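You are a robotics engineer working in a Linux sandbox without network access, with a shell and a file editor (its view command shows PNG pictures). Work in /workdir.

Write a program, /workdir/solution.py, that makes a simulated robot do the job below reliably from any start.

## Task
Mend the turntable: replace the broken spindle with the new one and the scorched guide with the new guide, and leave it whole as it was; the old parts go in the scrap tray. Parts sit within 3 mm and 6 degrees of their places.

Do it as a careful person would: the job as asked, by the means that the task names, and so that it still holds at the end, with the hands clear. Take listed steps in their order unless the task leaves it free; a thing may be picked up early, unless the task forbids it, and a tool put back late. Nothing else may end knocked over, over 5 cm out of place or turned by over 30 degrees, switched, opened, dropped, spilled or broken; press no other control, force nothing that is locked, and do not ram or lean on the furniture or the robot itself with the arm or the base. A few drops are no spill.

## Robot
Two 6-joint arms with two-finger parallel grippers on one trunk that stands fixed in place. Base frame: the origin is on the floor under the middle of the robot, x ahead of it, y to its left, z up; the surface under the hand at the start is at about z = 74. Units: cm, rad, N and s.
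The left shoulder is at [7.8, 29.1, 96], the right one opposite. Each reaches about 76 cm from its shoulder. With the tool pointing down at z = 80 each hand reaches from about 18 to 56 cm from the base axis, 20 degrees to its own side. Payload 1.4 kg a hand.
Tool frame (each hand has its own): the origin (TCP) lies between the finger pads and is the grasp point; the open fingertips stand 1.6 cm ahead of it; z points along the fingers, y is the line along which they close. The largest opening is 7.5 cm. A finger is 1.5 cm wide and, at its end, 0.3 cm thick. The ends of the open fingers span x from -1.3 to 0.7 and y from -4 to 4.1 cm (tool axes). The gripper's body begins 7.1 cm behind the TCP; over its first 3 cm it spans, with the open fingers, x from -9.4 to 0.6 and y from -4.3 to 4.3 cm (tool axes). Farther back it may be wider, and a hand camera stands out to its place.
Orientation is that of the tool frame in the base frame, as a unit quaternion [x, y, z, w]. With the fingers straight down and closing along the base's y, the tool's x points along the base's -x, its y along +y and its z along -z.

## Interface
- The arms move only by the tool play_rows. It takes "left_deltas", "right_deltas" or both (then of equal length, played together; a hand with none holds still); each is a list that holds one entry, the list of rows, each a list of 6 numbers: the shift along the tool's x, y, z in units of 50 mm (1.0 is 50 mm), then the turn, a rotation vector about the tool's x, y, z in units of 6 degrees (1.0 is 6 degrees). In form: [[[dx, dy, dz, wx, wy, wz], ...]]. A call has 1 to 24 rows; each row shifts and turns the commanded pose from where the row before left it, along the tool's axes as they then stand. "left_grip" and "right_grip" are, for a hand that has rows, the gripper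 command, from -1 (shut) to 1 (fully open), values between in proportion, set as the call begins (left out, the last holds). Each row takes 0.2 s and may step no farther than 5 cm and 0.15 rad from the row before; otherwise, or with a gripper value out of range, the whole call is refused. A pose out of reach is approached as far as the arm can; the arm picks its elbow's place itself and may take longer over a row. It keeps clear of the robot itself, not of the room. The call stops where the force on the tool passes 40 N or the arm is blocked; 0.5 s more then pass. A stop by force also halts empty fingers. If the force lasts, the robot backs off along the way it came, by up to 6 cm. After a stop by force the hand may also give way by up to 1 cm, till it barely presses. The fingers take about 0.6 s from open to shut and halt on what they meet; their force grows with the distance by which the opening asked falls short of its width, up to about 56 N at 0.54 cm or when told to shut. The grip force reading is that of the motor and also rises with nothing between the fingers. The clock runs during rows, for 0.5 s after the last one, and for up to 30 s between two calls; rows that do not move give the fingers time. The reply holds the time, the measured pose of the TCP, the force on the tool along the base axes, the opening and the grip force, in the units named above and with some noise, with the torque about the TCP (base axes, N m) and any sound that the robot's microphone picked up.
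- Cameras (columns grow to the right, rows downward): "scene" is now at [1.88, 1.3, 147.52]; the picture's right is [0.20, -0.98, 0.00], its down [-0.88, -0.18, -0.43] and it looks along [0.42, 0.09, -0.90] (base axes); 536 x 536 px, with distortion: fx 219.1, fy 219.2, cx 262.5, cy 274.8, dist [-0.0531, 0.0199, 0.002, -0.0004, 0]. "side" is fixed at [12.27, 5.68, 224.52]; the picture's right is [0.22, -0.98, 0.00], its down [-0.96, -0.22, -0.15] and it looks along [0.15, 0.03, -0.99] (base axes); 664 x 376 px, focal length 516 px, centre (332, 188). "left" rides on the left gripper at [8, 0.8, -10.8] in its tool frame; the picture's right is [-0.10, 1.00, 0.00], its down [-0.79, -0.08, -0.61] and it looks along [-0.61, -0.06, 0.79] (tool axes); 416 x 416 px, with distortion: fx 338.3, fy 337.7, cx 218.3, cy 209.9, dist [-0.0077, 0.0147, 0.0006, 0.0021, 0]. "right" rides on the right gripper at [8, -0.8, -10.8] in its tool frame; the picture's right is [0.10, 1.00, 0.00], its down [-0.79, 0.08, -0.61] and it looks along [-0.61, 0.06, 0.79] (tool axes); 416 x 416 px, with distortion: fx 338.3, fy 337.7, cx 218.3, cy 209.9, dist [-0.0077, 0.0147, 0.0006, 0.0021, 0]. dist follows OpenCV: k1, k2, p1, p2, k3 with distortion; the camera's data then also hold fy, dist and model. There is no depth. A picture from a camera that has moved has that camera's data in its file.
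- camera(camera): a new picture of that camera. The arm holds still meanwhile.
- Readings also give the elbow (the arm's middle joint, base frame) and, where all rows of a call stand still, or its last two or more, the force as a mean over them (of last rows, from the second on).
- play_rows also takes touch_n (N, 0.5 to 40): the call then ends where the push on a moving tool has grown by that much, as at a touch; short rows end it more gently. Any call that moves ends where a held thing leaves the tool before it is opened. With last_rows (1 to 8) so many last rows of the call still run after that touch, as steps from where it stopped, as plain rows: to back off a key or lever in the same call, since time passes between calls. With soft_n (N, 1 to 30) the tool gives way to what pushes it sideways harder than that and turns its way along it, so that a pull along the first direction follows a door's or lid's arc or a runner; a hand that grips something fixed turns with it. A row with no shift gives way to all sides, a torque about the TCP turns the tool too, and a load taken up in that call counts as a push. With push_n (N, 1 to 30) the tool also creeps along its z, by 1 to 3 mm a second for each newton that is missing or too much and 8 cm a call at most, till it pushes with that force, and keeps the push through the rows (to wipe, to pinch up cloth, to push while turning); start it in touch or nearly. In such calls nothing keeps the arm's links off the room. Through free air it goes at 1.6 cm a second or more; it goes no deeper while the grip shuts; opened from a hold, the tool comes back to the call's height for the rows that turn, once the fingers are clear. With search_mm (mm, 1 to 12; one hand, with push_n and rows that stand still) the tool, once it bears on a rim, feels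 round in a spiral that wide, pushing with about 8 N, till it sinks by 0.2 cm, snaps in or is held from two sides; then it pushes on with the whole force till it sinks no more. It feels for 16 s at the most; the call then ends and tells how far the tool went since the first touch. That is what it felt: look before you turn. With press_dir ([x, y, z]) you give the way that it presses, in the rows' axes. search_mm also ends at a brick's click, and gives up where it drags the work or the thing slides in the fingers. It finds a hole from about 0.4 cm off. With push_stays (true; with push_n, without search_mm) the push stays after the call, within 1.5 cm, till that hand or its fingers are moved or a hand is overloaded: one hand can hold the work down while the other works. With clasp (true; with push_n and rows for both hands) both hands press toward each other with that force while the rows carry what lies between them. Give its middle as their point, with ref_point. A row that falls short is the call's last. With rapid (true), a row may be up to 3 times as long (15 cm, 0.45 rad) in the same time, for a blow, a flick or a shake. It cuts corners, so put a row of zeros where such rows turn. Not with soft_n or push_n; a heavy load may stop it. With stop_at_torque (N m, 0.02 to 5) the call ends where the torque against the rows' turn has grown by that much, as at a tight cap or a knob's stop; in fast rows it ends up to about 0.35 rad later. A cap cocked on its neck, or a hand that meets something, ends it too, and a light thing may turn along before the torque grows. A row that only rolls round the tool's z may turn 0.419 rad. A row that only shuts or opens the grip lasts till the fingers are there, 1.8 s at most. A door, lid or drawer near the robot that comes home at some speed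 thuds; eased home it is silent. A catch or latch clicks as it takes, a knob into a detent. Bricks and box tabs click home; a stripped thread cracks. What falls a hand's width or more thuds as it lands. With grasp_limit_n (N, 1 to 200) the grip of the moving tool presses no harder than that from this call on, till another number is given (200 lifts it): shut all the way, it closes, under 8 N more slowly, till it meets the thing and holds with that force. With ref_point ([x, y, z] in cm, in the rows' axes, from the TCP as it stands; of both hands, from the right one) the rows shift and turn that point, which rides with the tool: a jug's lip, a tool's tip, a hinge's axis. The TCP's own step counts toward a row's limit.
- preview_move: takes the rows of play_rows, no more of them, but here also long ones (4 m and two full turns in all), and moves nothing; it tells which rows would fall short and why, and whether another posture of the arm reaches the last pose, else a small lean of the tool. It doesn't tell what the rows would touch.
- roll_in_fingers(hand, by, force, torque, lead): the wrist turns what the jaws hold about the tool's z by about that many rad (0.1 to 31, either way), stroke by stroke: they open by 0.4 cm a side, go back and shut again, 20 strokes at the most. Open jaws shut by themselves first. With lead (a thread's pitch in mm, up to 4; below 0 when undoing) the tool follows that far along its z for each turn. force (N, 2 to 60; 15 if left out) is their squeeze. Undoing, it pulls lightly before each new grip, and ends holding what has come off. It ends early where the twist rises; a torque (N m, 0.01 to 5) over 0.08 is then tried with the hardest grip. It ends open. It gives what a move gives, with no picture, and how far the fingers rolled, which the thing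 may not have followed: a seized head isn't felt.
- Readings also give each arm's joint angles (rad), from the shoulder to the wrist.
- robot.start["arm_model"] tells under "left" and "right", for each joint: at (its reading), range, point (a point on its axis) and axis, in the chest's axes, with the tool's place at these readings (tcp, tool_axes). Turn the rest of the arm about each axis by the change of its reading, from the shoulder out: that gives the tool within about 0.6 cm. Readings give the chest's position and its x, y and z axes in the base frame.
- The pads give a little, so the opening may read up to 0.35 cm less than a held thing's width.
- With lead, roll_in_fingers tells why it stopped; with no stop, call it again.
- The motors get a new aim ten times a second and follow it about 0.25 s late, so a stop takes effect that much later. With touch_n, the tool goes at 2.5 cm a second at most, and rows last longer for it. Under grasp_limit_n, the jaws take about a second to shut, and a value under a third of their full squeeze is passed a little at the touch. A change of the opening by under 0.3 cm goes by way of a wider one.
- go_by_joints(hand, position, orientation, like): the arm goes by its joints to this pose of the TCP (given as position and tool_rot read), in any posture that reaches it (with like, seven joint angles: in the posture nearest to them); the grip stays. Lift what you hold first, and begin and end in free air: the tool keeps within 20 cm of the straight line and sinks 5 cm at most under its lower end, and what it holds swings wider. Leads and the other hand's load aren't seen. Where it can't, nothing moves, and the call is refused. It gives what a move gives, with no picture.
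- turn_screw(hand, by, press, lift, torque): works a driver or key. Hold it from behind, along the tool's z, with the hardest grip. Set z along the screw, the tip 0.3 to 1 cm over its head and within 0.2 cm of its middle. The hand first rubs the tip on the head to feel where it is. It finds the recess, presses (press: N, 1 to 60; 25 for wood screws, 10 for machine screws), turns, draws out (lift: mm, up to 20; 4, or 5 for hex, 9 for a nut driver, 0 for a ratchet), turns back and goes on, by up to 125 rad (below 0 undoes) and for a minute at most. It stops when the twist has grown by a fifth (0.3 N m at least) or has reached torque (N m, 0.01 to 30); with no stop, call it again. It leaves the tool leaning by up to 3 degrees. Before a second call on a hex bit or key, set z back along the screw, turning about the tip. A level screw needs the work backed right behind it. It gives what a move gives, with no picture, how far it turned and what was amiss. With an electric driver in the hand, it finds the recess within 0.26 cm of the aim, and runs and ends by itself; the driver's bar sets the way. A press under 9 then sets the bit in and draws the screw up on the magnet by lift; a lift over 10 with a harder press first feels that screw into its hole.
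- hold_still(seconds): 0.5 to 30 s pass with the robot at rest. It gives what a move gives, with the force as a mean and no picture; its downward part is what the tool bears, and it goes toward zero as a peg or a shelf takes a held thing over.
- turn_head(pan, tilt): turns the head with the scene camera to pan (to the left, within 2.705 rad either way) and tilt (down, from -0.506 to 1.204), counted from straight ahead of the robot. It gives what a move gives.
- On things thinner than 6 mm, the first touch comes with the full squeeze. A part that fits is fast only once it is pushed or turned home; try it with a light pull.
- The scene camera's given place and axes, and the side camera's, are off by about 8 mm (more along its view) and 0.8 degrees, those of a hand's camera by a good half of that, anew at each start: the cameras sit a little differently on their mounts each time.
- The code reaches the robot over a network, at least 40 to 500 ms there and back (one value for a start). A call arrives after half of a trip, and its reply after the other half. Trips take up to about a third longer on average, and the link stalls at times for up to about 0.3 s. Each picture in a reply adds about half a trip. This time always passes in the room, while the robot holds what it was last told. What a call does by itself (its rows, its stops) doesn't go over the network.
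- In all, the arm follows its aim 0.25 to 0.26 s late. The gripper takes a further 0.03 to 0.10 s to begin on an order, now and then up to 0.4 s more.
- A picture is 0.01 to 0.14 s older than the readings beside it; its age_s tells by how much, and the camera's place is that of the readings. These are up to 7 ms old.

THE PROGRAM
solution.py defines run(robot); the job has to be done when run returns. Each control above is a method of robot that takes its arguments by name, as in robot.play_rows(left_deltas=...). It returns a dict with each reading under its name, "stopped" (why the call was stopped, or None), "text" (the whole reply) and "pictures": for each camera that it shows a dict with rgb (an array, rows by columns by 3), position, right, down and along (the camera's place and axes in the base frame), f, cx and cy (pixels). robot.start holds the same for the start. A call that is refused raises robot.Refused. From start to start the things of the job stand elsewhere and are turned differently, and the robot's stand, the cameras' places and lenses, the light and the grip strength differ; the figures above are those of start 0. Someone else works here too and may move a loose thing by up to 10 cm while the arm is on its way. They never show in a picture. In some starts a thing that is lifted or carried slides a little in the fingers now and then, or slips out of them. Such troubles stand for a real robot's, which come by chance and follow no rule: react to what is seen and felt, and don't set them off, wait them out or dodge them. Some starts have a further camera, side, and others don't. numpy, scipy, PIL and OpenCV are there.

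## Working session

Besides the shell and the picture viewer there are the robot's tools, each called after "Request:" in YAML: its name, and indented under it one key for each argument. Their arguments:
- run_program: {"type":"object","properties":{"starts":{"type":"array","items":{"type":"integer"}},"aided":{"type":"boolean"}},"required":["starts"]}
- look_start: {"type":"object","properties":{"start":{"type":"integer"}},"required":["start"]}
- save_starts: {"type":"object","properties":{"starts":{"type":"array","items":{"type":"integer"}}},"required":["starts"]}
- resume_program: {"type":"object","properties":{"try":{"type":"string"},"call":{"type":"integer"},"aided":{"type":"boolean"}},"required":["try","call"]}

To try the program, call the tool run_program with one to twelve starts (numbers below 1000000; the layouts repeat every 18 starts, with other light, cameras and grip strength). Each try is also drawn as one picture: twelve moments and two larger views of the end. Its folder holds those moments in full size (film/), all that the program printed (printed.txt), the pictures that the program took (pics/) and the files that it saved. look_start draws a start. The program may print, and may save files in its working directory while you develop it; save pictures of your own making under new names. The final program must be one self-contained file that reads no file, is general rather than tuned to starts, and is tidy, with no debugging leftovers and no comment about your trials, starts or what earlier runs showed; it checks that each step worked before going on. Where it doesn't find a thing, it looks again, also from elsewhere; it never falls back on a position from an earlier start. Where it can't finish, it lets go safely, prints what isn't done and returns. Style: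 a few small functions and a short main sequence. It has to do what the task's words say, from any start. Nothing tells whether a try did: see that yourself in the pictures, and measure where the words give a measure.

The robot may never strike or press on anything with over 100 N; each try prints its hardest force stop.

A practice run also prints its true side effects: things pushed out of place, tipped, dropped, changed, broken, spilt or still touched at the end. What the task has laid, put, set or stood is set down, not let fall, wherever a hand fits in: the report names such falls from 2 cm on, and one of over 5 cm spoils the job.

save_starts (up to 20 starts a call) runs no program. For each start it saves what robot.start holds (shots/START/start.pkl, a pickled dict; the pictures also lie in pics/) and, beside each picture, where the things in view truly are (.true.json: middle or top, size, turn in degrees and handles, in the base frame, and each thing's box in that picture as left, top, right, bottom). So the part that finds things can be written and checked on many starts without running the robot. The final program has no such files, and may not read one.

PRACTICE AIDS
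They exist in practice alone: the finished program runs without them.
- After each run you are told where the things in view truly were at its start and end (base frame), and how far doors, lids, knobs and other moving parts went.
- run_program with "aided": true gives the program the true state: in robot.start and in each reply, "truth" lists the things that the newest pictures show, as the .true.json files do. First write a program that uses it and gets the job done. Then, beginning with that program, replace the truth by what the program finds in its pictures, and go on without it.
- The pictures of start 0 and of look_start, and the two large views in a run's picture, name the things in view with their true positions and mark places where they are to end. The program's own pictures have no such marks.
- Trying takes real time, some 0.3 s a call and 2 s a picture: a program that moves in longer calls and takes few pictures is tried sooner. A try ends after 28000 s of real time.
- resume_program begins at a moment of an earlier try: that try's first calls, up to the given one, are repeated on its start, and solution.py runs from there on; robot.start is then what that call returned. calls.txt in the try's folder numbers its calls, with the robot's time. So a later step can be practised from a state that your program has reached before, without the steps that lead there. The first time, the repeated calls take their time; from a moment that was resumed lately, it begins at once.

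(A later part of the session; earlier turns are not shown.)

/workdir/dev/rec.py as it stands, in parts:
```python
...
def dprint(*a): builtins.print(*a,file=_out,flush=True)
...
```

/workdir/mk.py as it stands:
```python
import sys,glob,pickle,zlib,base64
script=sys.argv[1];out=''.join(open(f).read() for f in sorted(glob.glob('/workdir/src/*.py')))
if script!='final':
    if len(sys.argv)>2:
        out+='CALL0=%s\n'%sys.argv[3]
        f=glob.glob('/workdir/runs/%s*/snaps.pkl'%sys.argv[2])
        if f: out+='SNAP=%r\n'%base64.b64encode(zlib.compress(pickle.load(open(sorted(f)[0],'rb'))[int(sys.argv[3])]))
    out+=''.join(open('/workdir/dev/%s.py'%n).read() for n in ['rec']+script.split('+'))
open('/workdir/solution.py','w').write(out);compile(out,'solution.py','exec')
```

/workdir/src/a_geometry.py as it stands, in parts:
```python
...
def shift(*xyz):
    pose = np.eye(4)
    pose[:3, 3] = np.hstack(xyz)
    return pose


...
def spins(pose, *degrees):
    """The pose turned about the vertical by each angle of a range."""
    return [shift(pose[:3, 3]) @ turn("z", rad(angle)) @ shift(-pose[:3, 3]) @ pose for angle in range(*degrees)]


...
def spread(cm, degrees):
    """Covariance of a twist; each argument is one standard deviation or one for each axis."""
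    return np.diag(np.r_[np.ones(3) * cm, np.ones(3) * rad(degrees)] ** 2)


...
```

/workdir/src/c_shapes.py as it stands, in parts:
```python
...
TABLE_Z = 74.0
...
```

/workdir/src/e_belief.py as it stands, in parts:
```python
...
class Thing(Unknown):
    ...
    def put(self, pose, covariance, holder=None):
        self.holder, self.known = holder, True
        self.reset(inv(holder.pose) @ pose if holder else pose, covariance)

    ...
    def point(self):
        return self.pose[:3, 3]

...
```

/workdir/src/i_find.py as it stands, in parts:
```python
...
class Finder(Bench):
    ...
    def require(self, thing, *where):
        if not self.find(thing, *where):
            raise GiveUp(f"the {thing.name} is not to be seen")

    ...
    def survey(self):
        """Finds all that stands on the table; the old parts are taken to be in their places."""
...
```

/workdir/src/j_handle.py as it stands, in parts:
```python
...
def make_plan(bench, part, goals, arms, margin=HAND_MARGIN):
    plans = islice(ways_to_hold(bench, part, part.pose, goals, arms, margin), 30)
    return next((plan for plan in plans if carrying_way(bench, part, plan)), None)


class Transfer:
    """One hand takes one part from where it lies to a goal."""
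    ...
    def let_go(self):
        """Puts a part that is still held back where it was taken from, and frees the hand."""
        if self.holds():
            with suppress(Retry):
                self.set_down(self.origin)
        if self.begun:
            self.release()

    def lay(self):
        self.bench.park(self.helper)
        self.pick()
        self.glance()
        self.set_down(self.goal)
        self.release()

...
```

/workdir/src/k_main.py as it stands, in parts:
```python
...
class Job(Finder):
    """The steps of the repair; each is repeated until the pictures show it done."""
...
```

```bash
cd /workdir && sed -n '140,182p' runs/080_start2002/dbg.txt | cut -c1-170; echo ....; head -30 runs/086_start2002/dbg.txt | cut -c1-170; cat runs/086_start2002/printed.txt; grep -n -i "thud\|left the\|leaves\|sound" runs/080_start2002/calls.txt | head
```

```text
===== replace_guide 201
   pic 203 r base OK* 0.93/87 chi 0 [47.31 -7.24 79.03] yaw 0.7 tilt 0.1  
   pic 203 r new spindle OK 0.83/90 chi 0 [47.48 -7.23 80.4 ] yaw -89.3 tilt 0.8 rel [0.18 0.01 1.37] TRUE [48.0, -7.2, 79.0] -90.0 0
   pic 203 r scorched guide OK 0.89/101 chi 1 [47.38 -7.06 79.47] yaw 81.7 tilt 0.3 rel [0.07 0.18 0.44] TRUE [48.1, -6.8, 79.2] -39.0 0
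#204 t449 r to [ 45.8 -36.7  96.1] err [-0.05 -0.05 -0.04] [ 0.1 -0.3  0. ] trim 12 Fz -2.7 w 5.57   
   pic 206 r scrap tray OK 0.93/80 chi 1 [ 54.12 -39.02  76.97] yaw 0.7 tilt 0.1  TRUE [54.5, -39.0, 75.5] -90.0 0
#208 t458 r to [42.7 -1.4 85.2] err [ 0.06  0.36 -0.02] [-0.2  0.1  0.2] trim 8 Fz 0.6 w 1.86   
   pic 210 r scorched guide OK 0.96/64 chi 2 [47.38 -7.07 79.47] yaw 81.5 tilt 0.3 rel [0.07 0.18 0.44] TRUE [48.1, -6.8, 79.2] -39.0 0
#211 t463 r to [43.1 -1.1 82.5] err [-0.07 -0.11 -0.16] [-0.4  0.3  0.1] trim 9 Fz 0.9 w 1.86   
#212 t465 r to [43.1 -1.1 82.5] err [-0.15 -0.29 -0.15] [-0.3  0.2 -0. ] trim 4 Fz 0.1 w 1.86   
#213 t467 r to [43.1 -1.1 82.5] err [ 0.07 -0.07  0.13] [ 0.1 -0.1 -0. ] trim 3 Fz -0.2 w 1.86   
   pic 215 r scorched guide OK 0.95/63 chi 8 [47.38 -7.07 79.47] yaw 81.5 tilt 0.4 rel [0.07 0.18 0.44] TRUE [48.1, -6.8, 79.2] -39.0 0
#216 t471 r to [43.4 -0.9 80.8] err [-0.08 -0.37 -0.18] [-0.4  0.3 -0.1] trim 3 Fz -0.3 w 1.86   
#217 t473 r to [43.4 -0.9 80.8] err [ 0.12 -0.02  0.12] [ 0.1 -0.1 -0.2] trim 2 Fz 0.4 w 1.86   
#219 t479 r to [43.5 -0.8 83.9] err [-0.05  0.05 -0.2 ] [-0.1  0.2  0. ] trim 4 Fz -0.4 w 0.42   
   pic 221 r scorched guide OK 0.98/50 chi 1 [47.57 -6.88 82.26] yaw 82.6 tilt 0.7 rel [0.27 0.37 3.23] TRUE [48.3, -6.7, 82.1] -37.0 1
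#223 t487 r to [ 50.8 -32.5  79.6] err [-3.37 14.41  6.29] [ 0.  -0.3  3.4] trim 0 Fz -0.1 w 0.0  STOP stopped in row 17 (right hand): the held thing left the tool; the c
>> scorched guide: it is not between the fingers; trying again
#226 t494 r to [ 46.8 -18.5  92.3] err [-0.05  0.09 -0.03] [-0.  -0.1  0.2] trim 1 Fz -0.7 w 1.9   
#227 t497 r to [ 46.9 -24.2  96.3] err [ 0.09 -0.2   0.36] [ 0.1 -0.4 -0.3] trim 1 Fz -0.6 w 1.9   
   pic 229 r scorched guide NO 0.07/11 chi 3 [ 51.13 -24.4   84.37] yaw 79.1 tilt 0.3  TRUE [51.3, -17.9, 80.1] -44.0 4
   pic 229 r scorched guide OK* 0.93/151 chi 1 [ 50.29 -18.01  80.36] yaw 76.9 tilt 3.4  TRUE [51.3, -17.9, 80.1] -44.0 4
#230 t509 r to [ 45.8 -36.7  96.1] err [-0.15 -0.21 -0.08] [-0.1  0.1 -0.6] trim 3 Fz 1.0 w 1.9   
   pic 232 r scrap tray OK 0.89/84 chi 1 [ 54.13 -39.    76.98] yaw 0.7 tilt 0.1  TRUE [54.5, -39.0, 75.5] -90.0 0
#234 t517 r to [ 47.2 -11.   85.6] err [-0.11  0.18  0.02] [-0.   0.2  0.3] trim 2 Fz 0.4 w 1.9   
   pic 236 r scorched guide OK 0.90/66 chi 5 [ 50.45 -18.12  80.34] yaw 76.6 tilt 3.3  TRUE [51.3, -17.9, 80.1] -44.0 4
#237 t523 r to [ 47.9 -11.1  82.9] err [-0.15  0.17  0.14] [0.1 0.  0.3] trim 3 Fz 0.6 w 1.9   
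#238 t524 r to [ 47.9 -11.1  82.9] err [-0.07  0.07  0.1 ] [-0.  -0.   0.2] trim 4 Fz 0.7 w 1.9   
   pic 240 r scorched guide OK 0.97/65 chi 8 [ 50.43 -18.1   80.33] yaw 76.5 tilt 3.2  TRUE [51.3, -17.9, 80.1] -44.0 4
#241 t530 r to [ 48.2 -11.   81.2] err [-0.1   0.01  0.18] [ 0.  -0.   0.1] trim 6 Fz -0.6 w 1.9   
#242 t532 r to [ 48.2 -11.   81.2] err [0.17 0.09 0.16] [-0.1 -0.3  0.1] trim 5 Fz 0.7 w 1.9   
#243 t533 r to [ 48.2 -11.   81.2] err [ 0.09  0.05 -0.08] [-0.1 -0.3 -0. ] trim 5 Fz 0.4 w 1.9   
#245 t539 r to [ 48.3 -11.   84.1] err [-0.07  0.07 -0.41] [ 0.2  0.6 -0.1] trim 1 Fz -0.6 w 0.29   
   pic 247 r scorched guide OK 0.98/47 chi 0 [ 50.43 -17.95  82.76] yaw 76.6 tilt 2.7  TRUE [51.2, -17.7, 82.5] -44.0 3
#248 t547 r to [ 52.1 -32.   79.3] err [-0.02 -0.13 -0.03] [ 0.   0.2 -0.3] trim 1 Fz -0.1 w 0.29   
   pic 250 r scorched guide NO 0.28/13 chi 4 [ 54.07 -39.14  78.04] yaw 75.4 tilt 0.2  TRUE [54.8, -39.0, 77.8] -45.0 1
   pic 250 r scorched guide OK* 0.98/47 chi 0 [ 54.05 -39.14  78.06] yaw 75.2 tilt 0.5  TRUE [54.8, -39.0, 77.8] -45.0 1
#251 t552 r to [ 52.5 -32.   77.4] err [-0.11 -0.07 -0.03] [ 0.1  0.1 -0.1] trim 1 Fz -1.1 w 0.29   
#252 t555 r to [ 51.9 -32.1  76.1] err [0.15 0.03 0.29] [ 0.1 -0.5  0. ] trim 1 Fz 3.8 w 0.29 1.0  
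#254 t561 r to [ 51.3 -32.3  82.8] err [-0.28  0.07 -0.36] [-0.1  0.4  0.3] trim 6 Fz -0.7 w 1.89   
#255 t564 r to [ 47.8 -37.1  90.9] err [0.08 0.11 0.11] [-0.2 -0.5 -0.1] trim 8 Fz -1.7 w 1.89   
   pic 257 r scorched guide NO 0.32/48 chi 10 [ 54.1  -39.04  75.17] yaw 75.6 tilt 0.2  TRUE [54.9, -38.9, 75.1] -45.0 0
   pic 257 r scorched guide OK* 0.90/137 chi 0 [ 54.18 -39.13  75.4 ] yaw 76.1 tilt 0.5  TRUE [54.9, -38.9, 75.1] -45.0 0
....
===== replace_guide 261
   pic 263 r scorched guide NO 0.08/12 chi 0 [ 54.28 -39.04  75.39] yaw 76.0 tilt 0.6  TRUE [54.4, -37.4, 75.1] -45.0 0
   pic 263 r scorched guide OK* 0.90/139 chi 9 [ 53.77 -37.54  75.08] yaw 75.5 tilt 1.1  TRUE [54.4, -37.4, 75.1] -45.0 0
   pic 265 r scrap tray OK 0.94/65 chi 25 [ 54.05 -39.04  76.94] yaw 0.5 tilt 0.1  TRUE [54.4, -38.6, 75.5] -90.0 0
#266 t584 r to [ 32. -42.  97.] err [-0.09  0.08  0.15] [-0.1 -0.1  0. ] trim 7 Fz -0.6 w 1.92   
#267 t588 l to [49.2 22.  87.1] err [-0.02 -0.43 -0.8 ] [0.  1.3 0. ] trim 32 Fz 0.7 w 2.37   
   pic 269 l new guide OK 0.90/126 chi 0 [51.17 22.43 74.89] yaw 49.0 tilt 0.5  TRUE [52.1, 22.5, 74.7] -71.0 0
#270 t594 l to [40.8 45.1 91.8] err [-0.22  0.48  0.19] [ 0.5 -0.6  0.3] trim 24 Fz -0.1 w 2.37   
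   pic 272 l glass platter OK 1.00/73 chi 3 [43.42 47.11 76.25] yaw 17.6 tilt 0.2  TRUE [44.1, 47.5, 75.2] -81.0 0
#273 t600 l to [49.1 22.  87.3] err [-0.36 -0.3   0.39] [-0.3 -0.2 -0.2] trim 13 Fz 1.0 w 2.37   
   pic 275 l new guide OK 0.93/134 chi 0 [51.2  22.41 74.89] yaw 48.9 tilt 0.5  TRUE [52.1, 22.5, 74.7] -71.0 0
#276 t608 r to [ 39.  -19.5 103.5] err [ 0.2  -0.15  0.12] [ 0.  -0.  -0.2] trim 3 Fz -0.6 w 1.92   
   pic 278 r base OK* 0.70/86 chi 1 [47.25 -7.22 79.02] yaw 0.4 tilt 0.2  
   pic 278 r new spindle OK 0.76/81 chi 6 [47.37 -7.21 80.51] yaw -89.6 tilt 1.4 rel [0.12 0.01 1.48] TRUE [48.0, -7.2, 79.0] -90.0 0
#280 t616 l to [50.6 30.  80.5] err [ 0.22 -0.11  0.09] [-0.2 -0.4  0.2] trim 12 Fz -1.9 w 1.87   
   pic 282 l new guide OK 0.85/77 chi 4 [51.19 22.39 74.84] yaw 48.8 tilt 0.1  TRUE [52.1, 22.5, 74.7] -71.0 0
#283 t621 l to [51.6 29.8 78. ] err [0.05 0.25 0.18] [ 0.2 -0.8  0.2] trim 3 Fz 0.0 w 1.87   
#284 t623 l to [51.6 29.8 78. ] err [ 0.01  0.07 -0.03] [0.1 0.2 0.1] trim 4 Fz 0.2 w 1.87   
   pic 286 l new guide OK 0.86/64 chi 1 [51.19 22.38 74.85] yaw 48.8 tilt 0.1  TRUE [52.1, 22.5, 74.7] -71.0 0
#287 t628 l to [52.4 29.6 76.4] err [0.11 0.08 0.11] [ 0.  -0.4  0. ] trim 3 Fz -0.3 w 1.87   
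#289 t633 l to [52.5 29.6 79.5] err [-0.23  0.09 -0.33] [0.1 0.5 0. ] trim 3 Fz -1.5 w 0.29   
   pic 291 l new guide OK 1.00/48 chi 0 [50.9  22.55 77.5 ] yaw 48.6 tilt 0.5  TRUE [51.9, 22.7, 77.3] -71.0 0
#293 t643 l to [44.5 -0.5 84. ] err [-0.21 -0.18 -0.34] [0.4 0.4 0.1] trim 5 Fz -0.7 w 0.29   
   pic 295 r base OK* 0.95/81 chi 1 [47.27 -7.24 79.02] yaw 0.3 tilt 0.1  
   pic 295 r new spindle OK 0.79/84 chi 3 [47.36 -7.22 80.54] yaw -89.7 tilt 1.4 rel [0.09 0.02 1.52] TRUE [48.0, -7.2, 79.0] -90.0 0
   pic 295 r new guide OK 0.90/128 chi 1 [47.16 -7.45 81.86] yaw 81.5 tilt 0.7 rel [-0.09 -0.22  2.84] TRUE [47.9, -7.2, 81.6] -38.0 1
#296 t648 l to [44.6 -0.7 81.9] err [-0.17 -0.14 -0.08] [-0.1  0.2 -0.1] trim 5 Fz 0.0 w 0.29   
#297 t650 l to [44.6 -0.7 81.8] err [-0.09 -0.05 -0.07] [-0.   0.1 -0.1] trim 5 Fz -1.1 w 0.29   
#298 t652 l to [44.6 -0.7 81.8] err [-0.01  0.01  0.03] [-0. -0.  0.] trim 4 Fz -1.4 w 0.29   
   pic 300 l base OK* 0.82/27 chi 4 [47.25 -7.23 79.02] yaw 0.3 tilt 0.1  
```

View /workdir/runs/086_start2002/film.png

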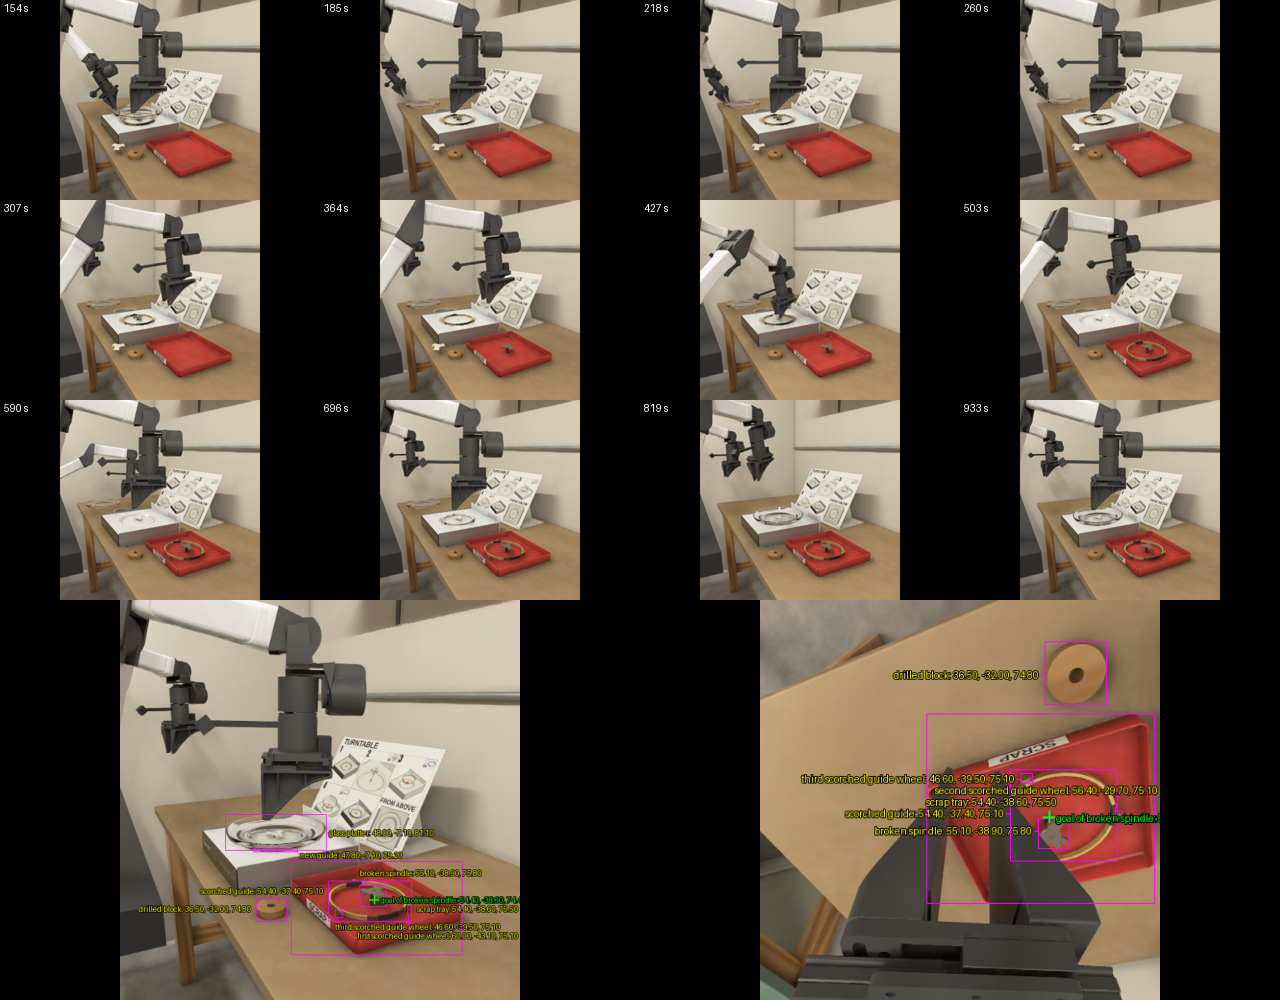

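```bash
cd /workdir && cat > dev/z3.py <<'EOF'
def main(r):
    b=Job(r);b.stage=0
    b.survey()
    g,p=b.new_guide,b.platter
    true=g.point.copy()
    g.put(shift(0,23,0)@g.pose,spread(0.4,2))
    b.require(p)
    off=[(-3,3),(0,1),(-6,5)][int(abs(b.base.point[0])*7)%3]
    plan=make_plan(b,p,spins(shift(true[:2]+off,TABLE_Z+1.2)@p.rests[0],0,360,10),[b.left])
    dprint('===== setup',off,len(r.log)-1)
    t=Transfer(b,p,plan);t.lay();t.let_go()
    for s in (b.set_platter_aside,b.find_old_guide,b.replace_spindle,b.replace_guide,b.put_platter_back,b.check_scrap,b.clear_hands):
        b.stage+=1;dprint('=====',s.__name__,len(r.log)-1);s()
EOF
python mk.py z3 && echo ok
```

```text
ok
```

Request:
run_program:
  starts: [2002,2003,2007]
  aided: true

```text
start 2002: the program ran to its end; ended at 1247 s after 517 calls; force stops 1, the hardest at 40 N; side effects: none; picture: runs/087_start2002/film.png
truly, at the start (base frame, cm): new guide middle [52.1, 22.5, 74.7], turned -71.0 degrees; glass platter middle [48.0, -7.0, 81.1], turned -90.0 degrees; new spindle middle [31.6, -26.2, 75.4], turned -121.0 degrees; scorched guide middle [48.0, -7.0, 79.2], turned -40.0 degrees; scrap top [54.5, -39.0, 74.4], turned -90.0 degrees; drilled block middle [36.5, -32.0, 74.8], turned -90.0 degrees; first new guide wheel middle [54.6, 14.9, 74.7], turned to -0.0 degrees (shut 0.0, open 360.0); scrap tray middle [54.5, -39.0, 75.5], turned -90.0 degrees
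truly, at the end (base frame, cm): new guide middle [47.9, -6.9, 79.2], turned -40.0 degrees; glass platter middle [47.8, -7.0, 81.1], turned -90.0 degrees; new spindle middle [48.0, -7.2, 79.0], turned -91.0 degrees; broken spindle middle [55.1, -39.1, 75.8], turned -92.0 degrees; scorched guide middle [55.0, -38.6, 75.1], turned -44.0 degrees; scrap top [54.5, -39.0, 74.4], turned -90.0 degrees; drilled block middle [36.5, -32.0, 74.8], turned -90.0 degrees; third scorched guide wheel middle [47.3, -40.8, 75.1], turned to -20.8 degrees (shut 0.0, open 360.0); scrap tray middle [54.5, -39.0, 75.5], turned -90.0 degrees; second scorched guide wheel middle [56.9, -30.8, 75.1], turned to -2.9 degrees (shut 0.0, open 360.0); first scorched guide wheel middle [60.7, -44.2, 75.1], turned to 1.8 degrees (shut 0.0, open 360.0)
truly, parts that move: first new guide wheel turns from 0 (shut) to 360 (open) degrees: -0 at the start, -33.9 to 0.2 on the way, -16.2 at the end; third new guide wheel turns from 0 (shut) to 360 (open) degrees: -0 at the start, -8.3 to 21.4 on the way, 2.8 at the end; second new guide wheel turns from 0 (shut) to 360 (open) degrees: -0 at the start, -19.1 to 0.9 on the way, -19.1 at the end; third scorched guide wheel turns from 0 (shut) to 360 (open) degrees: -14.6 at the start, -20.8 to -14.6 on the way, -20.8 at the end; second scorched guide wheel turns from 0 (shut) to 360 (open) degrees: -1.2 at the start, -2.9 to -1.2 on the way, -2.9 at the end; first scorched guide wheel turns from 0 (shut) to 360 (open) degrees: 1.8 at the start, 1.8 to 1.8 on the way, 1.8 at the end
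glass platter: its way is blocked; trying again

start 2003: the program ran to its end; ended at 909 s after 438 calls; force stops 0; side effects: none; picture: runs/087_start2003/film.png
truly, at the start (base frame, cm): new guide middle [36.1, 29.0, 74.7], turned -84.0 degrees; glass platter middle [33.0, -2.0, 81.1], turned -90.0 degrees; new spindle middle [21.3, -32.5, 75.4], turned 146.0 degrees; scrap top [39.5, -34.0, 74.4], turned -90.0 degrees; drilled block middle [21.5, -27.0, 74.8], turned -90.0 degrees; scrap tray middle [39.5, -34.0, 75.5], turned -90.0 degrees; first new guide wheel middle [36.9, 21.1, 74.7], turned to 0.0 degrees (shut 0.0, open 360.0); leaflet middle [66.4, 1.4, 87.3], turned -84.0 degrees
truly, at the end (base frame, cm): new guide middle [33.1, -2.1, 79.2], turned -40.0 degrees; glass platter middle [32.9, -1.9, 81.1], turned -90.0 degrees; new spindle middle [33.0, -2.2, 79.0], turned -88.0 degrees; broken spindle middle [40.1, -34.1, 75.8], turned -90.0 degrees; scorched guide middle [39.8, -33.9, 75.1], turned -45.0 degrees; scrap top [39.5, -34.0, 74.4], turned -90.0 degrees; third scorched guide wheel middle [32.1, -36.0, 75.1], turned to -11.6 degrees (shut 0.0, open 360.0); scrap tray middle [39.5, -34.0, 75.5], turned -90.0 degrees; first scorched guide wheel middle [45.5, -39.5, 75.1], turned to 12.9 degrees (shut 0.0, open 360.0); drilled block middle [21.5, -27.0, 74.8], turned -90.0 degrees; second scorched guide wheel middle [41.8, -26.2, 75.1], turned to -3.3 degrees (shut 0.0, open 360.0)
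truly, parts that move: first new guide wheel turns from 0 (shut) to 360 (open) degrees: 0 at the start, 0 to 29.9 on the way, 29.9 at the end; third new guide wheel turns from 0 (shut) to 360 (open) degrees: -0 at the start, -0 to 63.1 on the way, 56.4 at the end; second new guide wheel turns from 0 (shut) to 360 (open) degrees: -0 at the start, -85.3 to -0 on the way, -84.3 at the end; third scorched guide wheel turns from 0 (shut) to 360 (open) degrees: -12.5 at the start, -12.5 to -11.6 on the way, -11.6 at the end; second scorched guide wheel turns from 0 (shut) to 360 (open) degrees: -2.3 at the start, -3.6 to -2.3 on the way, -3.3 at the end; first scorched guide wheel turns from 0 (shut) to 360 (open) degrees: 12.9 at the start, 12.9 to 12.9 on the way, 12.9 at the end

start 2007: the program ran to its end; ended at 733 s after 358 calls; force stops 0; side effects: none; picture: runs/087_start2007/film.png
truly, at the start (base frame, cm): new guide middle [44.1, 22.2, 74.7], turned -64.0 degrees; glass platter middle [43.0, -7.0, 81.1], turned -90.0 degrees; new spindle middle [31.1, -40.5, 75.4], turned -85.0 degrees; scorched guide middle [43.0, -7.0, 79.2], turned -40.0 degrees; scrap top [49.5, -39.0, 74.4], turned -90.0 degrees; drilled block middle [31.5, -32.0, 74.8], turned -90.0 degrees; third new guide wheel middle [36.1, 22.7, 74.7], turned to -0.0 degrees (shut 0.0, open 360.0); scrap tray middle [49.5, -39.0, 75.5], turned -90.0 degrees; second new guide wheel middle [48.6, 28.8, 74.7], turned to -0.0 degrees (shut 0.0, open 360.0)
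truly, at the end (base frame, cm): new guide middle [42.9, -6.9, 79.2], turned -40.0 degrees; glass platter middle [43.0, -6.9, 81.1], turned -88.0 degrees; new spindle middle [43.0, -7.2, 79.0], turned -90.0 degrees; broken spindle middle [50.6, -39.4, 75.8], turned -92.0 degrees; scorched guide middle [50.1, -38.7, 75.1], turned -46.0 degrees; scrap top [49.5, -39.0, 74.4], turned -90.0 degrees; third scorched guide wheel middle [42.4, -40.7, 75.1], turned to -5.5 degrees (shut 0.0, open 360.0); drilled block middle [31.5, -32.0, 74.8], turned -90.0 degrees; scrap tray middle [49.5, -39.0, 75.5], turned -90.0 degrees; second scorched guide wheel middle [52.3, -31.0, 75.1], turned to -10.4 degrees (shut 0.0, open 360.0); first scorched guide wheel middle [55.8, -44.5, 75.1], turned to 4.0 degrees (shut 0.0, open 360.0)
truly, parts that move: third new guide wheel turns from 0 (shut) to 360 (open) degrees: -0 at the start, -5.1 to 14.6 on the way, -2.9 at the end; second new guide wheel turns from 0 (shut) to 360 (open) degrees: -0 at the start, -0 to 6.1 on the way, 0.5 at the end; first new guide wheel turns from 0 (shut) to 360 (open) degrees: -0 at the start, -18 to 0.9 on the way, -12.2 at the end; second scorched guide wheel turns from 0 (shut) to 360 (open) degrees: -8.1 at the start, -11 to -8.1 on the way, -10.4 at the end; third scorched guide wheel turns from 0 (shut) to 360 (open) degrees: -7.3 at the start, -7.3 to -5.5 on the way, -5.5 at the end; first scorched guide wheel turns from 0 (shut) to 360 (open) degrees: 4 at the start, 4 to 4 on the way, 4 at the end
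```

```bash
cd /workdir && for s in 2002 2003 2007; do echo "## $s"; grep -n "=====\|>>\|STOP" runs/087_start$s/dbg.txt | cut -c1-220; grep "glass platter OK" runs/087_start$s/dbg.txt | head -6 | cut -c1-150; done; grep -n -B12 -A14 "STOP" runs/087_start2002/dbg.txt | cut -c1-190 | head -70
```

```text
## 2002
28:===== setup (-3, 3) 43
42:===== set_platter_aside 60
46:===== find_old_guide 63
50:===== replace_spindle 66
104:===== replace_guide 137
220:===== put_platter_back 292
277:>> MISFIT [0.21 0.25] [[48.0, -6.8, 81.1], [47.9, -6.8, 79.2]]
363:#453 t1094 l to [45.1  4.6 86.4] err [ 0.02 24.44  0.6 ] [31.5 -5.6  9.1] trim 10 Fz 0.7 w 0.34  STOP stopped in row 10 (left hand): the force on the tool passed its limit at 40 N (the readings are from after the sto
364:>> glass platter: its way is blocked; trying again
413:>> MISFIT [0.17 0.19] [[47.8, -7.0, 81.1], [47.9, -6.9, 79.2]]
414:===== check_scrap 505
423:===== clear_hands 516
   pic 43 r glass platter OK 1.00/67 chi 1 [47.84 -7.26 82.29] yaw 0.9 tilt 0.3 rel [ 0.17 -0.24  3.27] TRUE [48.0, -7.0, 81.1] -90.0 0
   pic 63 l glass platter OK* 0.77/60 chi 2 [48.72 25.97 76.4 ] yaw 0.2 tilt 0.1  TRUE [49.0, 26.2, 76.1] -91.0 6
   pic 202 l glass platter OK* 0.84/65 chi 2 [48.65 25.94 76.46] yaw 3.2 tilt 0.1  TRUE [49.0, 26.2, 76.1] -91.0 6
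   pic 246 l glass platter OK 0.96/76 chi 6 [43.14 47.97 76.11] yaw 10.1 tilt 0.1  TRUE [43.8, 48.0, 75.2] -80.0 0
   pic 296 l glass platter OK 1.00/75 chi 1 [43.17 47.93 76.11] yaw 10.1 tilt 0.2  TRUE [43.8, 48.0, 75.2] -80.0 0
   pic 316 r glass platter OK 0.91/53 chi 0 [47.7  -7.25 86.63] yaw 0.3 tilt 0.6 rel [0.29 0.1  7.61] TRUE [48.3, -7.1, 85.3] -88.0 1
## 2003
28:===== setup (-3, 3) 44
40:===== set_platter_aside 59
44:===== find_old_guide 62
48:===== replace_spindle 65
110:===== replace_guide 141
215:===== put_platter_back 283
265:>> MISFIT [0.38 0.23] [[33.3, -2.2, 81.1], [33.2, -2.1, 79.2]]
347:>> MISFIT [0.18 0.09] [[32.9, -1.9, 81.1], [33.1, -2.1, 79.2]]
348:===== check_scrap 426
357:===== clear_hands 437
   pic 44 r glass platter OK 0.94/80 chi 0 [33.07 -2.27 82.3 ] yaw 0.4 tilt 0.2 rel [ 0.05 -0.09  3.29] TRUE [33.0, -2.0, 81.1] -90.0 0
   pic 62 l glass platter OK* 0.81/87 chi 4 [33.16 32.82 76.37] yaw -0.0 tilt 0.3  TRUE [33.4, 32.7, 76.1] -91.0 5
   pic 204 l glass platter OK* 0.90/92 chi 1 [33.18 32.81 76.41] yaw 1.0 tilt 0.4  TRUE [33.4, 32.7, 76.1] -91.0 5
   pic 242 l glass platter OK 0.88/91 chi 4 [38.55 50.64 76.14] yaw 39.7 tilt 0.1  TRUE [39.5, 50.4, 75.2] -49.0 0
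   pic 287 l glass platter OK 1.00/104 chi 2 [38.72 50.45 76.17] yaw 41.7 tilt 0.1  TRUE [39.5, 50.4, 75.2] -49.0 0
   pic 304 r glass platter OK 0.97/76 chi 1 [33.25 -2.53 86.29] yaw 0.6 tilt 0.5 rel [ 0.48 -0.13  7.26] TRUE [33.4, -2.3, 85.1] -90.0 1
## 2007
44:===== setup (-3, 3) 67
58:===== set_platter_aside 86
61:===== find_old_guide 89
65:===== replace_spindle 92
124:===== replace_guide 168
225:===== put_platter_back 305
264:>> MISFIT [0.16 0.14] [[43.0, -6.9, 81.1], [42.9, -6.9, 79.2]]
265:===== check_scrap 346
274:===== clear_hands 357
   pic 67 r glass platter OK 1.00/89 chi 0 [42.15 -8.06 82.3 ] yaw -1.6 tilt 0.3 rel [ 0.03 -0.06  3.27] TRUE [43.0, -7.0, 81.1] -90.0 0
   pic 89 l glass platter OK 0.76/78 chi 7 [40.86 24.71 76.53] yaw 0.0 tilt 0.2  TRUE [41.2, 25.5, 76.2] -89.0 7
   pic 232 l glass platter OK 0.77/79 chi 3 [40.85 24.66 76.62] yaw -1.0 tilt 0.3  TRUE [41.2, 25.5, 76.2] -89.0 7
   pic 269 l glass platter OK 1.00/104 chi 7 [39.4  46.88 76.1 ] yaw 19.8 tilt 0.2  TRUE [39.6, 47.5, 75.2] -67.0 0
   pic 308 l glass platter OK 0.99/117 chi 2 [39.56 46.74 76.14] yaw 21.8 tilt 0.3  TRUE [39.6, 47.5, 75.2] -67.0 0
   pic 327 r glass platter OK 1.00/72 chi 0 [41.24 -7.95 86.41] yaw -1.9 tilt 1.3 rel [-0.61  0.23  7.4 ] TRUE [42.4, -6.8, 85.3] -89.0 0
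351-#435 t1050 r to [ 35.6 -12.9 101.3] err [ 0.11 -0.01  0.08] [ 0.5  0.5 -0.5] trim 4 Fz 1.6 w 1.9   
352-   pic 437 r base OK* 0.96/122 chi 0 [47.37 -7.33 79.01] yaw 0.2 tilt 0.1  
353-   pic 437 r new spindle OK 0.76/87 chi 0 [47.44 -7.31 80.59] yaw -90.5 tilt 1.0 rel [0.07 0.02 1.58] TRUE [48.0, -7.2, 79.0] -91.0 0
354-#439 t1058 l to [45.3 49.5 79.9] err [ 0.16  0.28 -0.19] [-0.1 -0.2  0.3] trim 7 Fz -0.9 w 2.38   
355-#440 t1061 l to [46.2 48.4 77.6] err [0.07 0.17 0.18] [ 0.1 -0.4  0.2] trim 7 Fz -0.4 w 2.38   
356-#441 t1063 l to [46.2 48.4 77.6] err [0.02 0.03 0.15] [-0.  -0.2  0.1] trim 7 Fz -0.7 w 2.38   
357-#442 t1066 l to [46.8 47.6 76.1] err [-0.1   0.07  0.27] [ 0.2 -0.1  0.1] trim 6 Fz 0.0 w 2.38   
358-#443 t1068 l to [46.8 47.6 76.1] err [-0.03  0.01  0.14] [ 0.1 -0.1 -0.1] trim 6 Fz -0.4 w 2.38   
359-#446 t1073 l to [46.8 47.6 75.9] err [ 0.07 -0.05  0.07] [ 0.1 -0.   0.1] trim 7 Fz 0.8 w 2.4   
360-#447 t1075 l to [46.8 47.6 75.9] err [ 0.02 -0.07  0.05] [ 0.1 -0.  -0.1] trim 6 Fz -0.4 w 2.4   
361-#449 t1081 l to [46.8 47.6 78.7] err [-0.2  -0.   -0.14] [-0.3  0.4  0.6] trim 11 Fz -5.6 w 0.48   
362-#450 t1084 l to [46.8 47.6 80.4] err [-0.15 -0.17 -0.2 ] [-0.1  0.2 -0.2] trim 10 Fz -6.7 w 0.48   
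363:#453 t1094 l to [45.1  4.6 86.4] err [ 0.02 24.44  0.6 ] [31.5 -5.6  9.1] trim 10 Fz 0.7 w 0.34  STOP stopped in row 10 (left hand): the force on the tool passed its limit at 40 N (the r
364->> glass platter: its way is blocked; trying again
365-#455 t1100 l to [46.8 47.6 80.4] err [ 0.64 -0.5   0.86] [-2.4 -2.7 -0.8] trim 23 Fz -3.7 w 0.45   
366-#456 t1104 l to [47.3 48.  77.5] err [ 0.15 -0.17  1.08] [-1.1 -1.3 -1. ] trim 42 Fz -1.6 w 0.35   
367-#457 t1109 l to [46.1 46.9 75.1] err [ 0.52 -0.27  1.57] [-1.8 -1.9  0.1] trim 42 Fz 4.6 w 0.38 1.0  
368-#458 t1111 l to [46.6 46.6 76.7] err [ 0.08 -0.03  0.28] [-0.4 -0.5 -0. ] trim 6 Fz 2.7 w 0.38 0  
369-#460 t1117 l to [45.5 48.2 82.6] err [-0.14 -0.03 -0.24] [-0.2 -0.1 -0.2] trim 4 Fz -0.7 w 2.38   
370-#461 t1121 r to [ 32. -42.  97.] err [-0.46 -0.05 -0.31] [0.3 1.4 0.3] trim 5 Fz 0.8 w 1.9   
371-#462 t1125 l to [41.  33.3 97.2] err [0.07 0.06 0.09] [-0.1 -0.1 -0.3] trim 4 Fz 0.2 w 2.38   
372-   pic 464 l glass platter NO 0.01/1 chi 0 [49.58 34.99 78.15] yaw 3.7 tilt 6.5  TRUE [56.4, 33.2, 75.2] -84.0 0
373-   pic 464 l glass platter OK 0.99/106 chi 0 [55.67 33.2  76.3 ] yaw 3.7 tilt 0.6  TRUE [56.4, 33.2, 75.2] -84.0 0
374-#465 t1132 r to [ 35.6 -12.9 101.3] err [-0.16  0.23 -0.09] [ 0.6  0.4 -0.3] trim 6 Fz 0.3 w 1.9   
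375-   pic 467 r base OK* 0.97/122 chi 0 [47.37 -7.33 79.01] yaw 0.2 tilt 0.1  
376-   pic 467 r new spindle OK 0.77/89 chi 0 [47.44 -7.31 80.59] yaw -90.5 tilt 1.0 rel [0.07 0.02 1.58] TRUE [48.0, -7.2, 79.0] -91.0 0
377-#469 t1139 l to [50.3 46.5 79.9] err [-0.07  0.26 -0.45] [-0.  -0.1  0.1] trim 3 Fz -1.4 w 2.38   
```

```bash
cd /workdir && cat src/f_arm.py; ls runs/087_start2002; sed -n '448,458p' runs/087_start2002/calls.txt | cut -c1-250
```

```text
# ---------------------------------------------------------------- one arm

STIFFNESS = np.array([80.0, 80.0, 80.0, 11.0, 10.0, 10.0])
FRICTION = np.array([3.6, 4.5, 3.6, 9.5, 10.0, 9.5]) / 1000
UNREAD_SAG = rad([0.0, 0.04, 0.0, 0.34, 0.6, 0.6])
PLAY = rad([0.1, 0.0, 0.0, 0.0, 0.0, 0.1])
FULL_OPENING = 7.5
NO_LOAD = (np.zeros(3), 0.0)
STILL = [[0.0] * 6] * 2


def sweep(start, goal, step):
    """Tool poses seen from the shoulder: round the shoulder, tipping no more than start and goal differ."""
    first, last = joint_angles(start), joint_angles(goal)
    swing = wrap(heading(goal[:3, 3]) - heading(start[:3, 3]))
    spin = last[0] - first[0] - last[5] + first[5]
    spin += wrap(yaw(goal @ inv(start)) - spin)
    unswung, unspun = apply(turn("z", -swing), goal[:3, 3]), turn("z", -spin) @ goal
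    count = int(np.ceil(max(norm(goal[:3, 3] - start[:3, 3]), 28 * np.abs(last - first).max(), 1e-6) / step))
    poses = []
    for share in np.arange(1, count + 1) / count:
        poses.append(turn("z", share * spin) @ between(start, unspun, share))
        poses[-1][:3, 3] = apply(turn("z", share * swing), start[:3, 3] + share * (unswung - start[:3, 3]))
    return poses


def chord(start, goal, bow):
    """A sweep along the straight line, bowed ahead by so much."""
    poses = sweep(start, goal, 9.0)
    for share, pose in zip(np.linspace(0, 1, len(poses) + 1)[1:], poses):
        pose[:3, 3] = start[:3, 3] + share * (goal[:3, 3] - start[:3, 3]) + [bow * np.sin(np.pi * share), 0, 0]
    return poses


def rows_between(start, goal, pace=1.0):
    twist = to_twist(inv(start) @ goal)
    count = int(np.ceil(max(norm(twist[:3]) / 4.8, norm(twist[3:]) / 0.145, 1e-6) / pace))
    moves = Rotation.from_rotvec(-np.outer(np.arange(count) / count, twist[3:])).apply(twist[:3])
    return [(np.r_[move / 5, twist[3:] / rad(6)] / count).round(6).tolist() for move in moves]


class Arm:
    """Moves the tool to true poses: it allows for the joints' friction, sag and false readings."""

    def __init__(self, robot, belief, side):
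        self.robot, self.side = robot, side
        self.outward = np.sign(SHOULDERS[side][1])
        lean = np.r_[0, 0, -0.15, rad([-0.38 * self.outward, -0.83, 0])]
        self.shoulder = Unknown(belief, shift(SHOULDERS[side]) @ from_twist(lean), spread([0.5, 0.4, 0.3], 0.3))
        self.offsets = Unknown(belief, np.eye(4), np.diag(rad([0.7, 0.9, 0.7, 1.8, 1.5, 2.8]) ** 2))
        self.offsets.value[:] = rad([0, 0.55, 0.15, 0, 0, 0])
        self.stray = Unknown(belief, np.eye(4), spread(0.1, 0.2))
        self.slack, self.trim, self.load, self.last_sound = np.zeros(6), np.zeros(6), NO_LOAD, (0.0, "")
        self.read(robot.start)
        self.command, self.stopped = joint_frames(self.angles)[-1], False
        self.mount = inv(shift(SHOULDERS[side]) @ self.command) @ Picture(robot.start["pictures"][side]).pose
        self.camera = Thing(belief, "camera")
        self.camera.put(self.pose @ self.mount, spread([0.28, 0.28, 0.55], 0.45), self)
        self.fingers = Thing(belief, "fingers")
        self.fingers.put(self.pose, spread(0.01, 0.05), self)

    def read(self, reply):
        self.posture, self.opening = list(reply[self.side + "_joint angles"]), reply[self.side + "_grip_width"]
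        self.squeeze = reply[self.side + "_gripper_force"]
        swing, lift, _, elbow, pitch, bend, roll = self.posture
        self.angles = np.array([swing, lift, elbow, pitch, bend - np.pi / 2, roll])
        self.angles[[0, 4, 5]] *= -self.outward

    def note(self, reply):
        before = self.angles
        self.read(reply)
        for sound in re.findall("snap|pop", str(reply.get("heard"))):
            self.last_sound = (reply["t"], sound)
        keep = np.exp(-norm(self.angles - before) / 0.8)
        self.stray.loosen((1 - keep ** 2) * spread(0.1, 0.2), keep)
        self.slack = np.clip(self.slack + before - self.angles, -PLAY, PLAY)

    def torques(self, angles):
        """Joint torques from the arm's own weight and from its load."""
        frames = joint_frames(angles)
        return own_torques(frames), weight_torques(frames, apply(frames[-1], self.load[0]), self.load[1])

    def unread(self, angles):
        return self.offsets.value + self.slack + UNREAD_SAG * sum(self.torques(angles))

    @property
    def frames(self):
        return self.shoulder.local @ joint_frames(self.angles + self.unread(self.angles))

    @property
    def pose(self):
        return self.frames[-1] @ self.stray.local

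    def slopes(self):
        return (self.shoulder.columns(adjoint(self.shoulder.local)) + self.stray.columns(adjoint(self.pose))
                + self.offsets.columns(joint_twists(self.frames)))

    def from_shoulder(self, pose):
        return inv(self.shoulder.local) @ pose @ inv(self.stray.local)

    def in_room(self, tool):
        return self.shoulder.local @ tool @ self.stray.local

    def path(self, stations, step):
        """The poses that the tool passes on its way through the stations."""
        tools = [self.from_shoulder(pose) for pose in stations]
        return [self.in_room(tool) for start, goal in zip(tools, tools[1:]) for tool in sweep(start, goal, step)]

    def room(self, pose):
        """How far the joints stay from their limits at this pose."""
        return joint_room(joint_angles(self.from_shoulder(pose)) - self.offsets.value)

    def swung(self, pose, height):
        """The pose as the shoulder's lifting joint alone would bring it to this height."""
        joint = self.frames[1]
        for _ in range(2):
            rise = np.cross(joint[:3, 1], pose[:3, 3] - joint[:3, 3])[2]
            pose = joint @ turn("y", (height - pose[2, 3]) / rise) @ inv(joint) @ pose
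        return pose

    def nudged(self, pose, point):
        """The pose as the three large joints alone would bring it to a point near by."""
        twists = adjoint(inv(pose)) @ joint_twists(self.frames)[:, :3]
        return pose @ from_twist(twists @ np.linalg.solve(twists[:3], apply(inv(pose), point)))

    def call(self, rows, **options):
        try:
            reply = self.robot.play_rows(**{self.side + "_deltas": [rows]}, **options)
        except self.robot.Refused:
            return False
        self.note(reply)
        return not reply["stopped"] and "out of reach" not in reply["text"]

    def play(self, rows, **options):
        """Plays rows; tells whether they all ran to their end."""
        if all(self.call(rows[first:first + 24], **options) for first in range(0, len(rows), 24)):
            return True
        self.call(STILL)
        if self.opening < 0.1 or not self.load[1]:
            self.load, self.trim = NO_LOAD, np.zeros(6)
        self.command, self.stopped = joint_frames(self.holding_aim(self.angles))[-1], True
        return False

    def restate(self):
        """A stop leaves the robot's commanded pose known only roughly; this sets it anew."""
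        with suppress(self.robot.Refused):
            reply = self.robot.go_by_joints(
                hand=self.side, position=(self.command[:3, 3] + SHOULDERS[self.side]).tolist(),
                orientation=Rotation.from_matrix(self.command[:3, :3]).as_quat().tolist(), like=self.posture)
            self.note(reply)
            self.stopped = bool(reply["stopped"])

    def holding_aim(self, angles):
        own, load = self.torques(angles)
        return angles + self.trim - (load + 0.03 * own) / STIFFNESS

    def move(self, *goals, step=2.5, press=None, **options):
        """Goes through the goals; with press (N) it ends bearing down on whatever it meets."""
        if self.stopped:
            self.restate()
        aims, before, lead = [], self.angles, np.zeros(6)
        for tool in map(self.from_shoulder, self.path([self.pose, *goals], step)):
            angles = joint_angles(tool)
            angles = angles - self.unread(angles)
            lead, before = np.clip(lead + (angles - before) / 0.003, -1, 1), angles
            rest = self.holding_aim(angles)
            aims.append(rest + lead * (FRICTION + PLAY + 0.15 * np.abs(sum(self.torques(angles))) / STIFFNESS))
        if press is None:
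            aims += [aims[-1], aims[-1], rest]
        else:
            push = weight_torques(joint_frames(angles), tool[:3, 3], press) / STIFFNESS
            aims += list(aims[-1] + np.outer(np.linspace(0, 1, 3 + int(abs(press))), push))
        commands = [joint_frames(within_range(aim))[-1] for aim in aims]
        rows = sum(map(rows_between, commands, commands[1:]), rows_between(self.command, commands[0], 0.2))
        self.command = commands[-1]
        done = self.play(rows, **options)
        if done and press is None and joint_room(angles) > 0.03:
            error = np.clip(angles - self.angles, -0.04, 0.04)
            self.trim = np.clip(self.trim + 0.8 * error - 0.55 * np.clip(error, -0.01, 0.01), -0.08, 0.08)
        return done

    def settle(self, goal, cm=0.15, degrees=1.0, tries=4, step=1.0):
        for _ in range(tries):
            if near(self.pose, goal, cm, degrees):
                return True
            self.move(goal, step=step)
        return False

    def grip(self, opening, force=200):
        self.play(STILL, grasp_limit_n=force, **{self.side + "_grip": 2 * opening / FULL_OPENING - 1})

    def look(self):
        self.play(STILL[:1])
        self.stray.loosen(spread(0.05, 0.05))
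        return Picture(self.robot.camera(camera=self.side)["pictures"][self.side], self.camera)


calls.txt
dbg.txt
film
film.png
log.pkl
pics
printed.txt
snaps.pkl
solution.py
448 1076.6 s play_rows
449 1080.6 s play_rows
450 1083.6 s play_rows
451 1089.7 s play_rows
452 1092.6 s play_rows
453 1094.0 s play_rows
454 1095.2 s go_by_joints
455 1100.2 s play_rows
456 1103.6 s play_rows
457 1108.8 s play_rows
458 1111.0 s play_rows
```

```bash
cd /workdir && cat dev/rec.py
```

```text
import pickle, time
np.set_printoptions(precision=2, suppress=True, linewidth=190)
import builtins
_out=open('dbg.txt','w')
def dprint(*a): builtins.print(*a,file=_out,flush=True)
def print(*a): builtins.print(*a);dprint('>>',*a)
SNAP=globals().get('SNAP')
BENCH=[]
def plain(v): return isinstance(v,(np.ndarray,float,int,bool,str,np.generic,type(None))) or type(v) in (tuple,list) and all(map(plain,v))
def objects(b):
    O={'bench':b,'belief':b.belief}
    for a in (b.left,b.right):
        O[a.side]=a
        for k,v in vars(a).items():
            if isinstance(v,Unknown): O[a.side+k]=v
    for t in b.things: O[t.name]=t
    return O
def snapshot(b):
    return pickle.dumps({n:{k:(('arm',v.side) if isinstance(v,Arm) else v) for k,v in vars(o).items() if (plain(v) or isinstance(v,Arm)) and k not in ('balls','solids','rests')} for n,o in objects(b).items()})
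def restore(b):
    if not SNAP: return False
    import base64,zlib
    D=pickle.loads(zlib.decompress(base64.b64decode(SNAP)))
    for n,o in objects(b).items():
        for k,v in D.get(n,{}).items():
            if n=='belief':
                cur=getattr(o,k);cur[tuple(slice(0,m) for m in v.shape)]=v
            else: setattr(o,k,getattr(b,v[1]) if type(v) is tuple and len(v)==2 and isinstance(v[0],str) and v[0]=='arm' else v)
    return True
_binit=Bench.__init__
def binit(self,r): _binit(self,r);BENCH.append(self)
Bench.__init__=binit
class Rec:
    def __init__(s,r):
        s._r=r;s.start=dict(r.start);s.log=[('start',{},s.start)];s.Refused=r.Refused;s.last=r.start;s.truth={};s.note(r.start);s.snaps={};s.n0=globals().get('CALL0',0)
        if s.start['t']>1:
            if not SNAP:
                for h in ('left','right'): s.start.update(r.go_by_joints(hand=h,position=s.start[h+'_position'],orientation=s.start[h+'_tool_rot']));s.n0+=1
            s.start['pictures']={h:r.camera(camera=h)['pictures'][h] for h in ('left','right')};s.n0+=2
        s.log+=[('none',{},{})]*s.n0
    def note(s,o): s.truth.update({t['name']:t for t in o.get('truth',[])})
    def snap(s):
        if BENCH: s.snaps[len(s.log)-1]=snapshot(BENCH[0])
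    def __getattr__(s,n):
        def f(**k):
            o=getattr(s._r,n)(**k);s.log.append((n,k,o));s.last=o;s.note(o);return o
        return f
    def save(s):
        s.snap();pickle.dump(s.log,open('log.pkl','wb'));pickle.dump(s.snaps,open('snaps.pkl','wb'))
    def tr(s,*names):
        for t in s.last.get('truth',[]):
            if t['name'] in names: dprint('    TRUE',t['name'],t['centre'],'yaw',t['yaw'],'tilt',t['tilt'],t['foot_top_z'])
def run(robot):
    r=Rec(robot)
    try: main(r)
    except Exception as e:
        import traceback;dprint(traceback.format_exc());print('EXC',repr(e)[:200])
    finally: r.save()
DBG={'n':0,'obs':[]}
def pstr(P): return '%s yaw %.1f tilt %.1f'%(P[:3,3],np.degrees(yaw(P)),np.degrees(tilt(P)))
_measure,_observe,_look,_move=measure,observe,Arm.look,Arm.move
def measure(*a):
    out=_measure(*a);DBG['m']=out;return out
def observe(picture,thing,shape,free):
    ok=_observe(picture,thing,shape,free);fit,(sl,prior,ch,post)=DBG['m'];E=shape(inv(fit.pose)[:3,3]);usual=shape==getattr(thing,'shape',shape)
    DBG['obs'].append(dict(n=picture.n,name=thing.name,ok=ok,fit=fit.pose,share=fit.share,cam=picture.camera.pose,pose=thing.pose,prior=prior,change=ch,pts=E.points,free=np.packbits(free>.5),usual=usual))
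    tr={t['name']:t for t in picture.truth}.get(thing.name)
    b=BENCH[0];rel='rel %s'%apply(inv(b.base.pose),thing.point) if thing is not b.base and norm(thing.point-b.base.point)<9 else ''
    if thing.name!='fingers' and (usual or ok): dprint('   pic',picture.n,picture.camera.holder.side[0],thing.name,('OK' if ok else 'NO')+'*'*(not usual),'%.2f/%d chi %.0f'%(fit.share,fit.count,ch@inv(prior)@ch),pstr(thing.pose),rel,'TRUE %s %s %s'%(tr['centre'],tr['yaw'],tr['tilt']) if tr else '')
    return ok
def look_(self):
    p=_look(self);p.n=len(self.robot.log)-1;p.truth=self.robot.last.get('truth',[]);self.robot.last['cam']=self.camera.pose;self.robot.last['mount']=self.camera.local;self.robot.last['opening']=self.opening;self.robot.log[0][2]['obs']=DBG['obs'];return p
def move_(self,*g,**k):
    self.robot.snap();ok=_move(self,*g,**k);e=to_twist(self.pose@inv(g[-1]));o=self.robot.last
    dprint('#%d t%.0f'%(len(self.robot.log)-1,o['t']),self.side[0],'to',g[-1][:3,3].round(1),'err',self.pose[:3,3]-g[-1][:3,3],np.degrees(e[3:]).round(1),'trim %.0f'%(abs(self.trim).max()*1e3),'Fz',o[self.side+'_contact_force'][2],'w',self.opening,k.get('press',''),'' if ok else 'STOP %s'%self.robot.log[-2][2].get('stopped'),o.get('heard') or '',*[l for l in o['text'].split('\n') if 'leant' in l])
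    return ok
Arm.look,Arm.move=look_,move_
if 'Job' in globals():
    _mis,_sig=Job.misfits,Finder.sighting
    def mis(self):
        o=_mis(self);T=self.left.robot.truth;dprint('>> MISFIT',np.array(o),[T[n]['centre'] for n in ('glass platter','new guide') if n in T]);return o
    def sig(self,p,t):
        o=_sig(self,p,t);f=DBG['m'][0];dprint('   sight',p.n,t.name,'%.2f/%d'%(f.share,f.count),'NONE' if o is None else pstr(inv(self.base.pose)@o));return o
    Job.misfits,Finder.sighting=mis,sig
```

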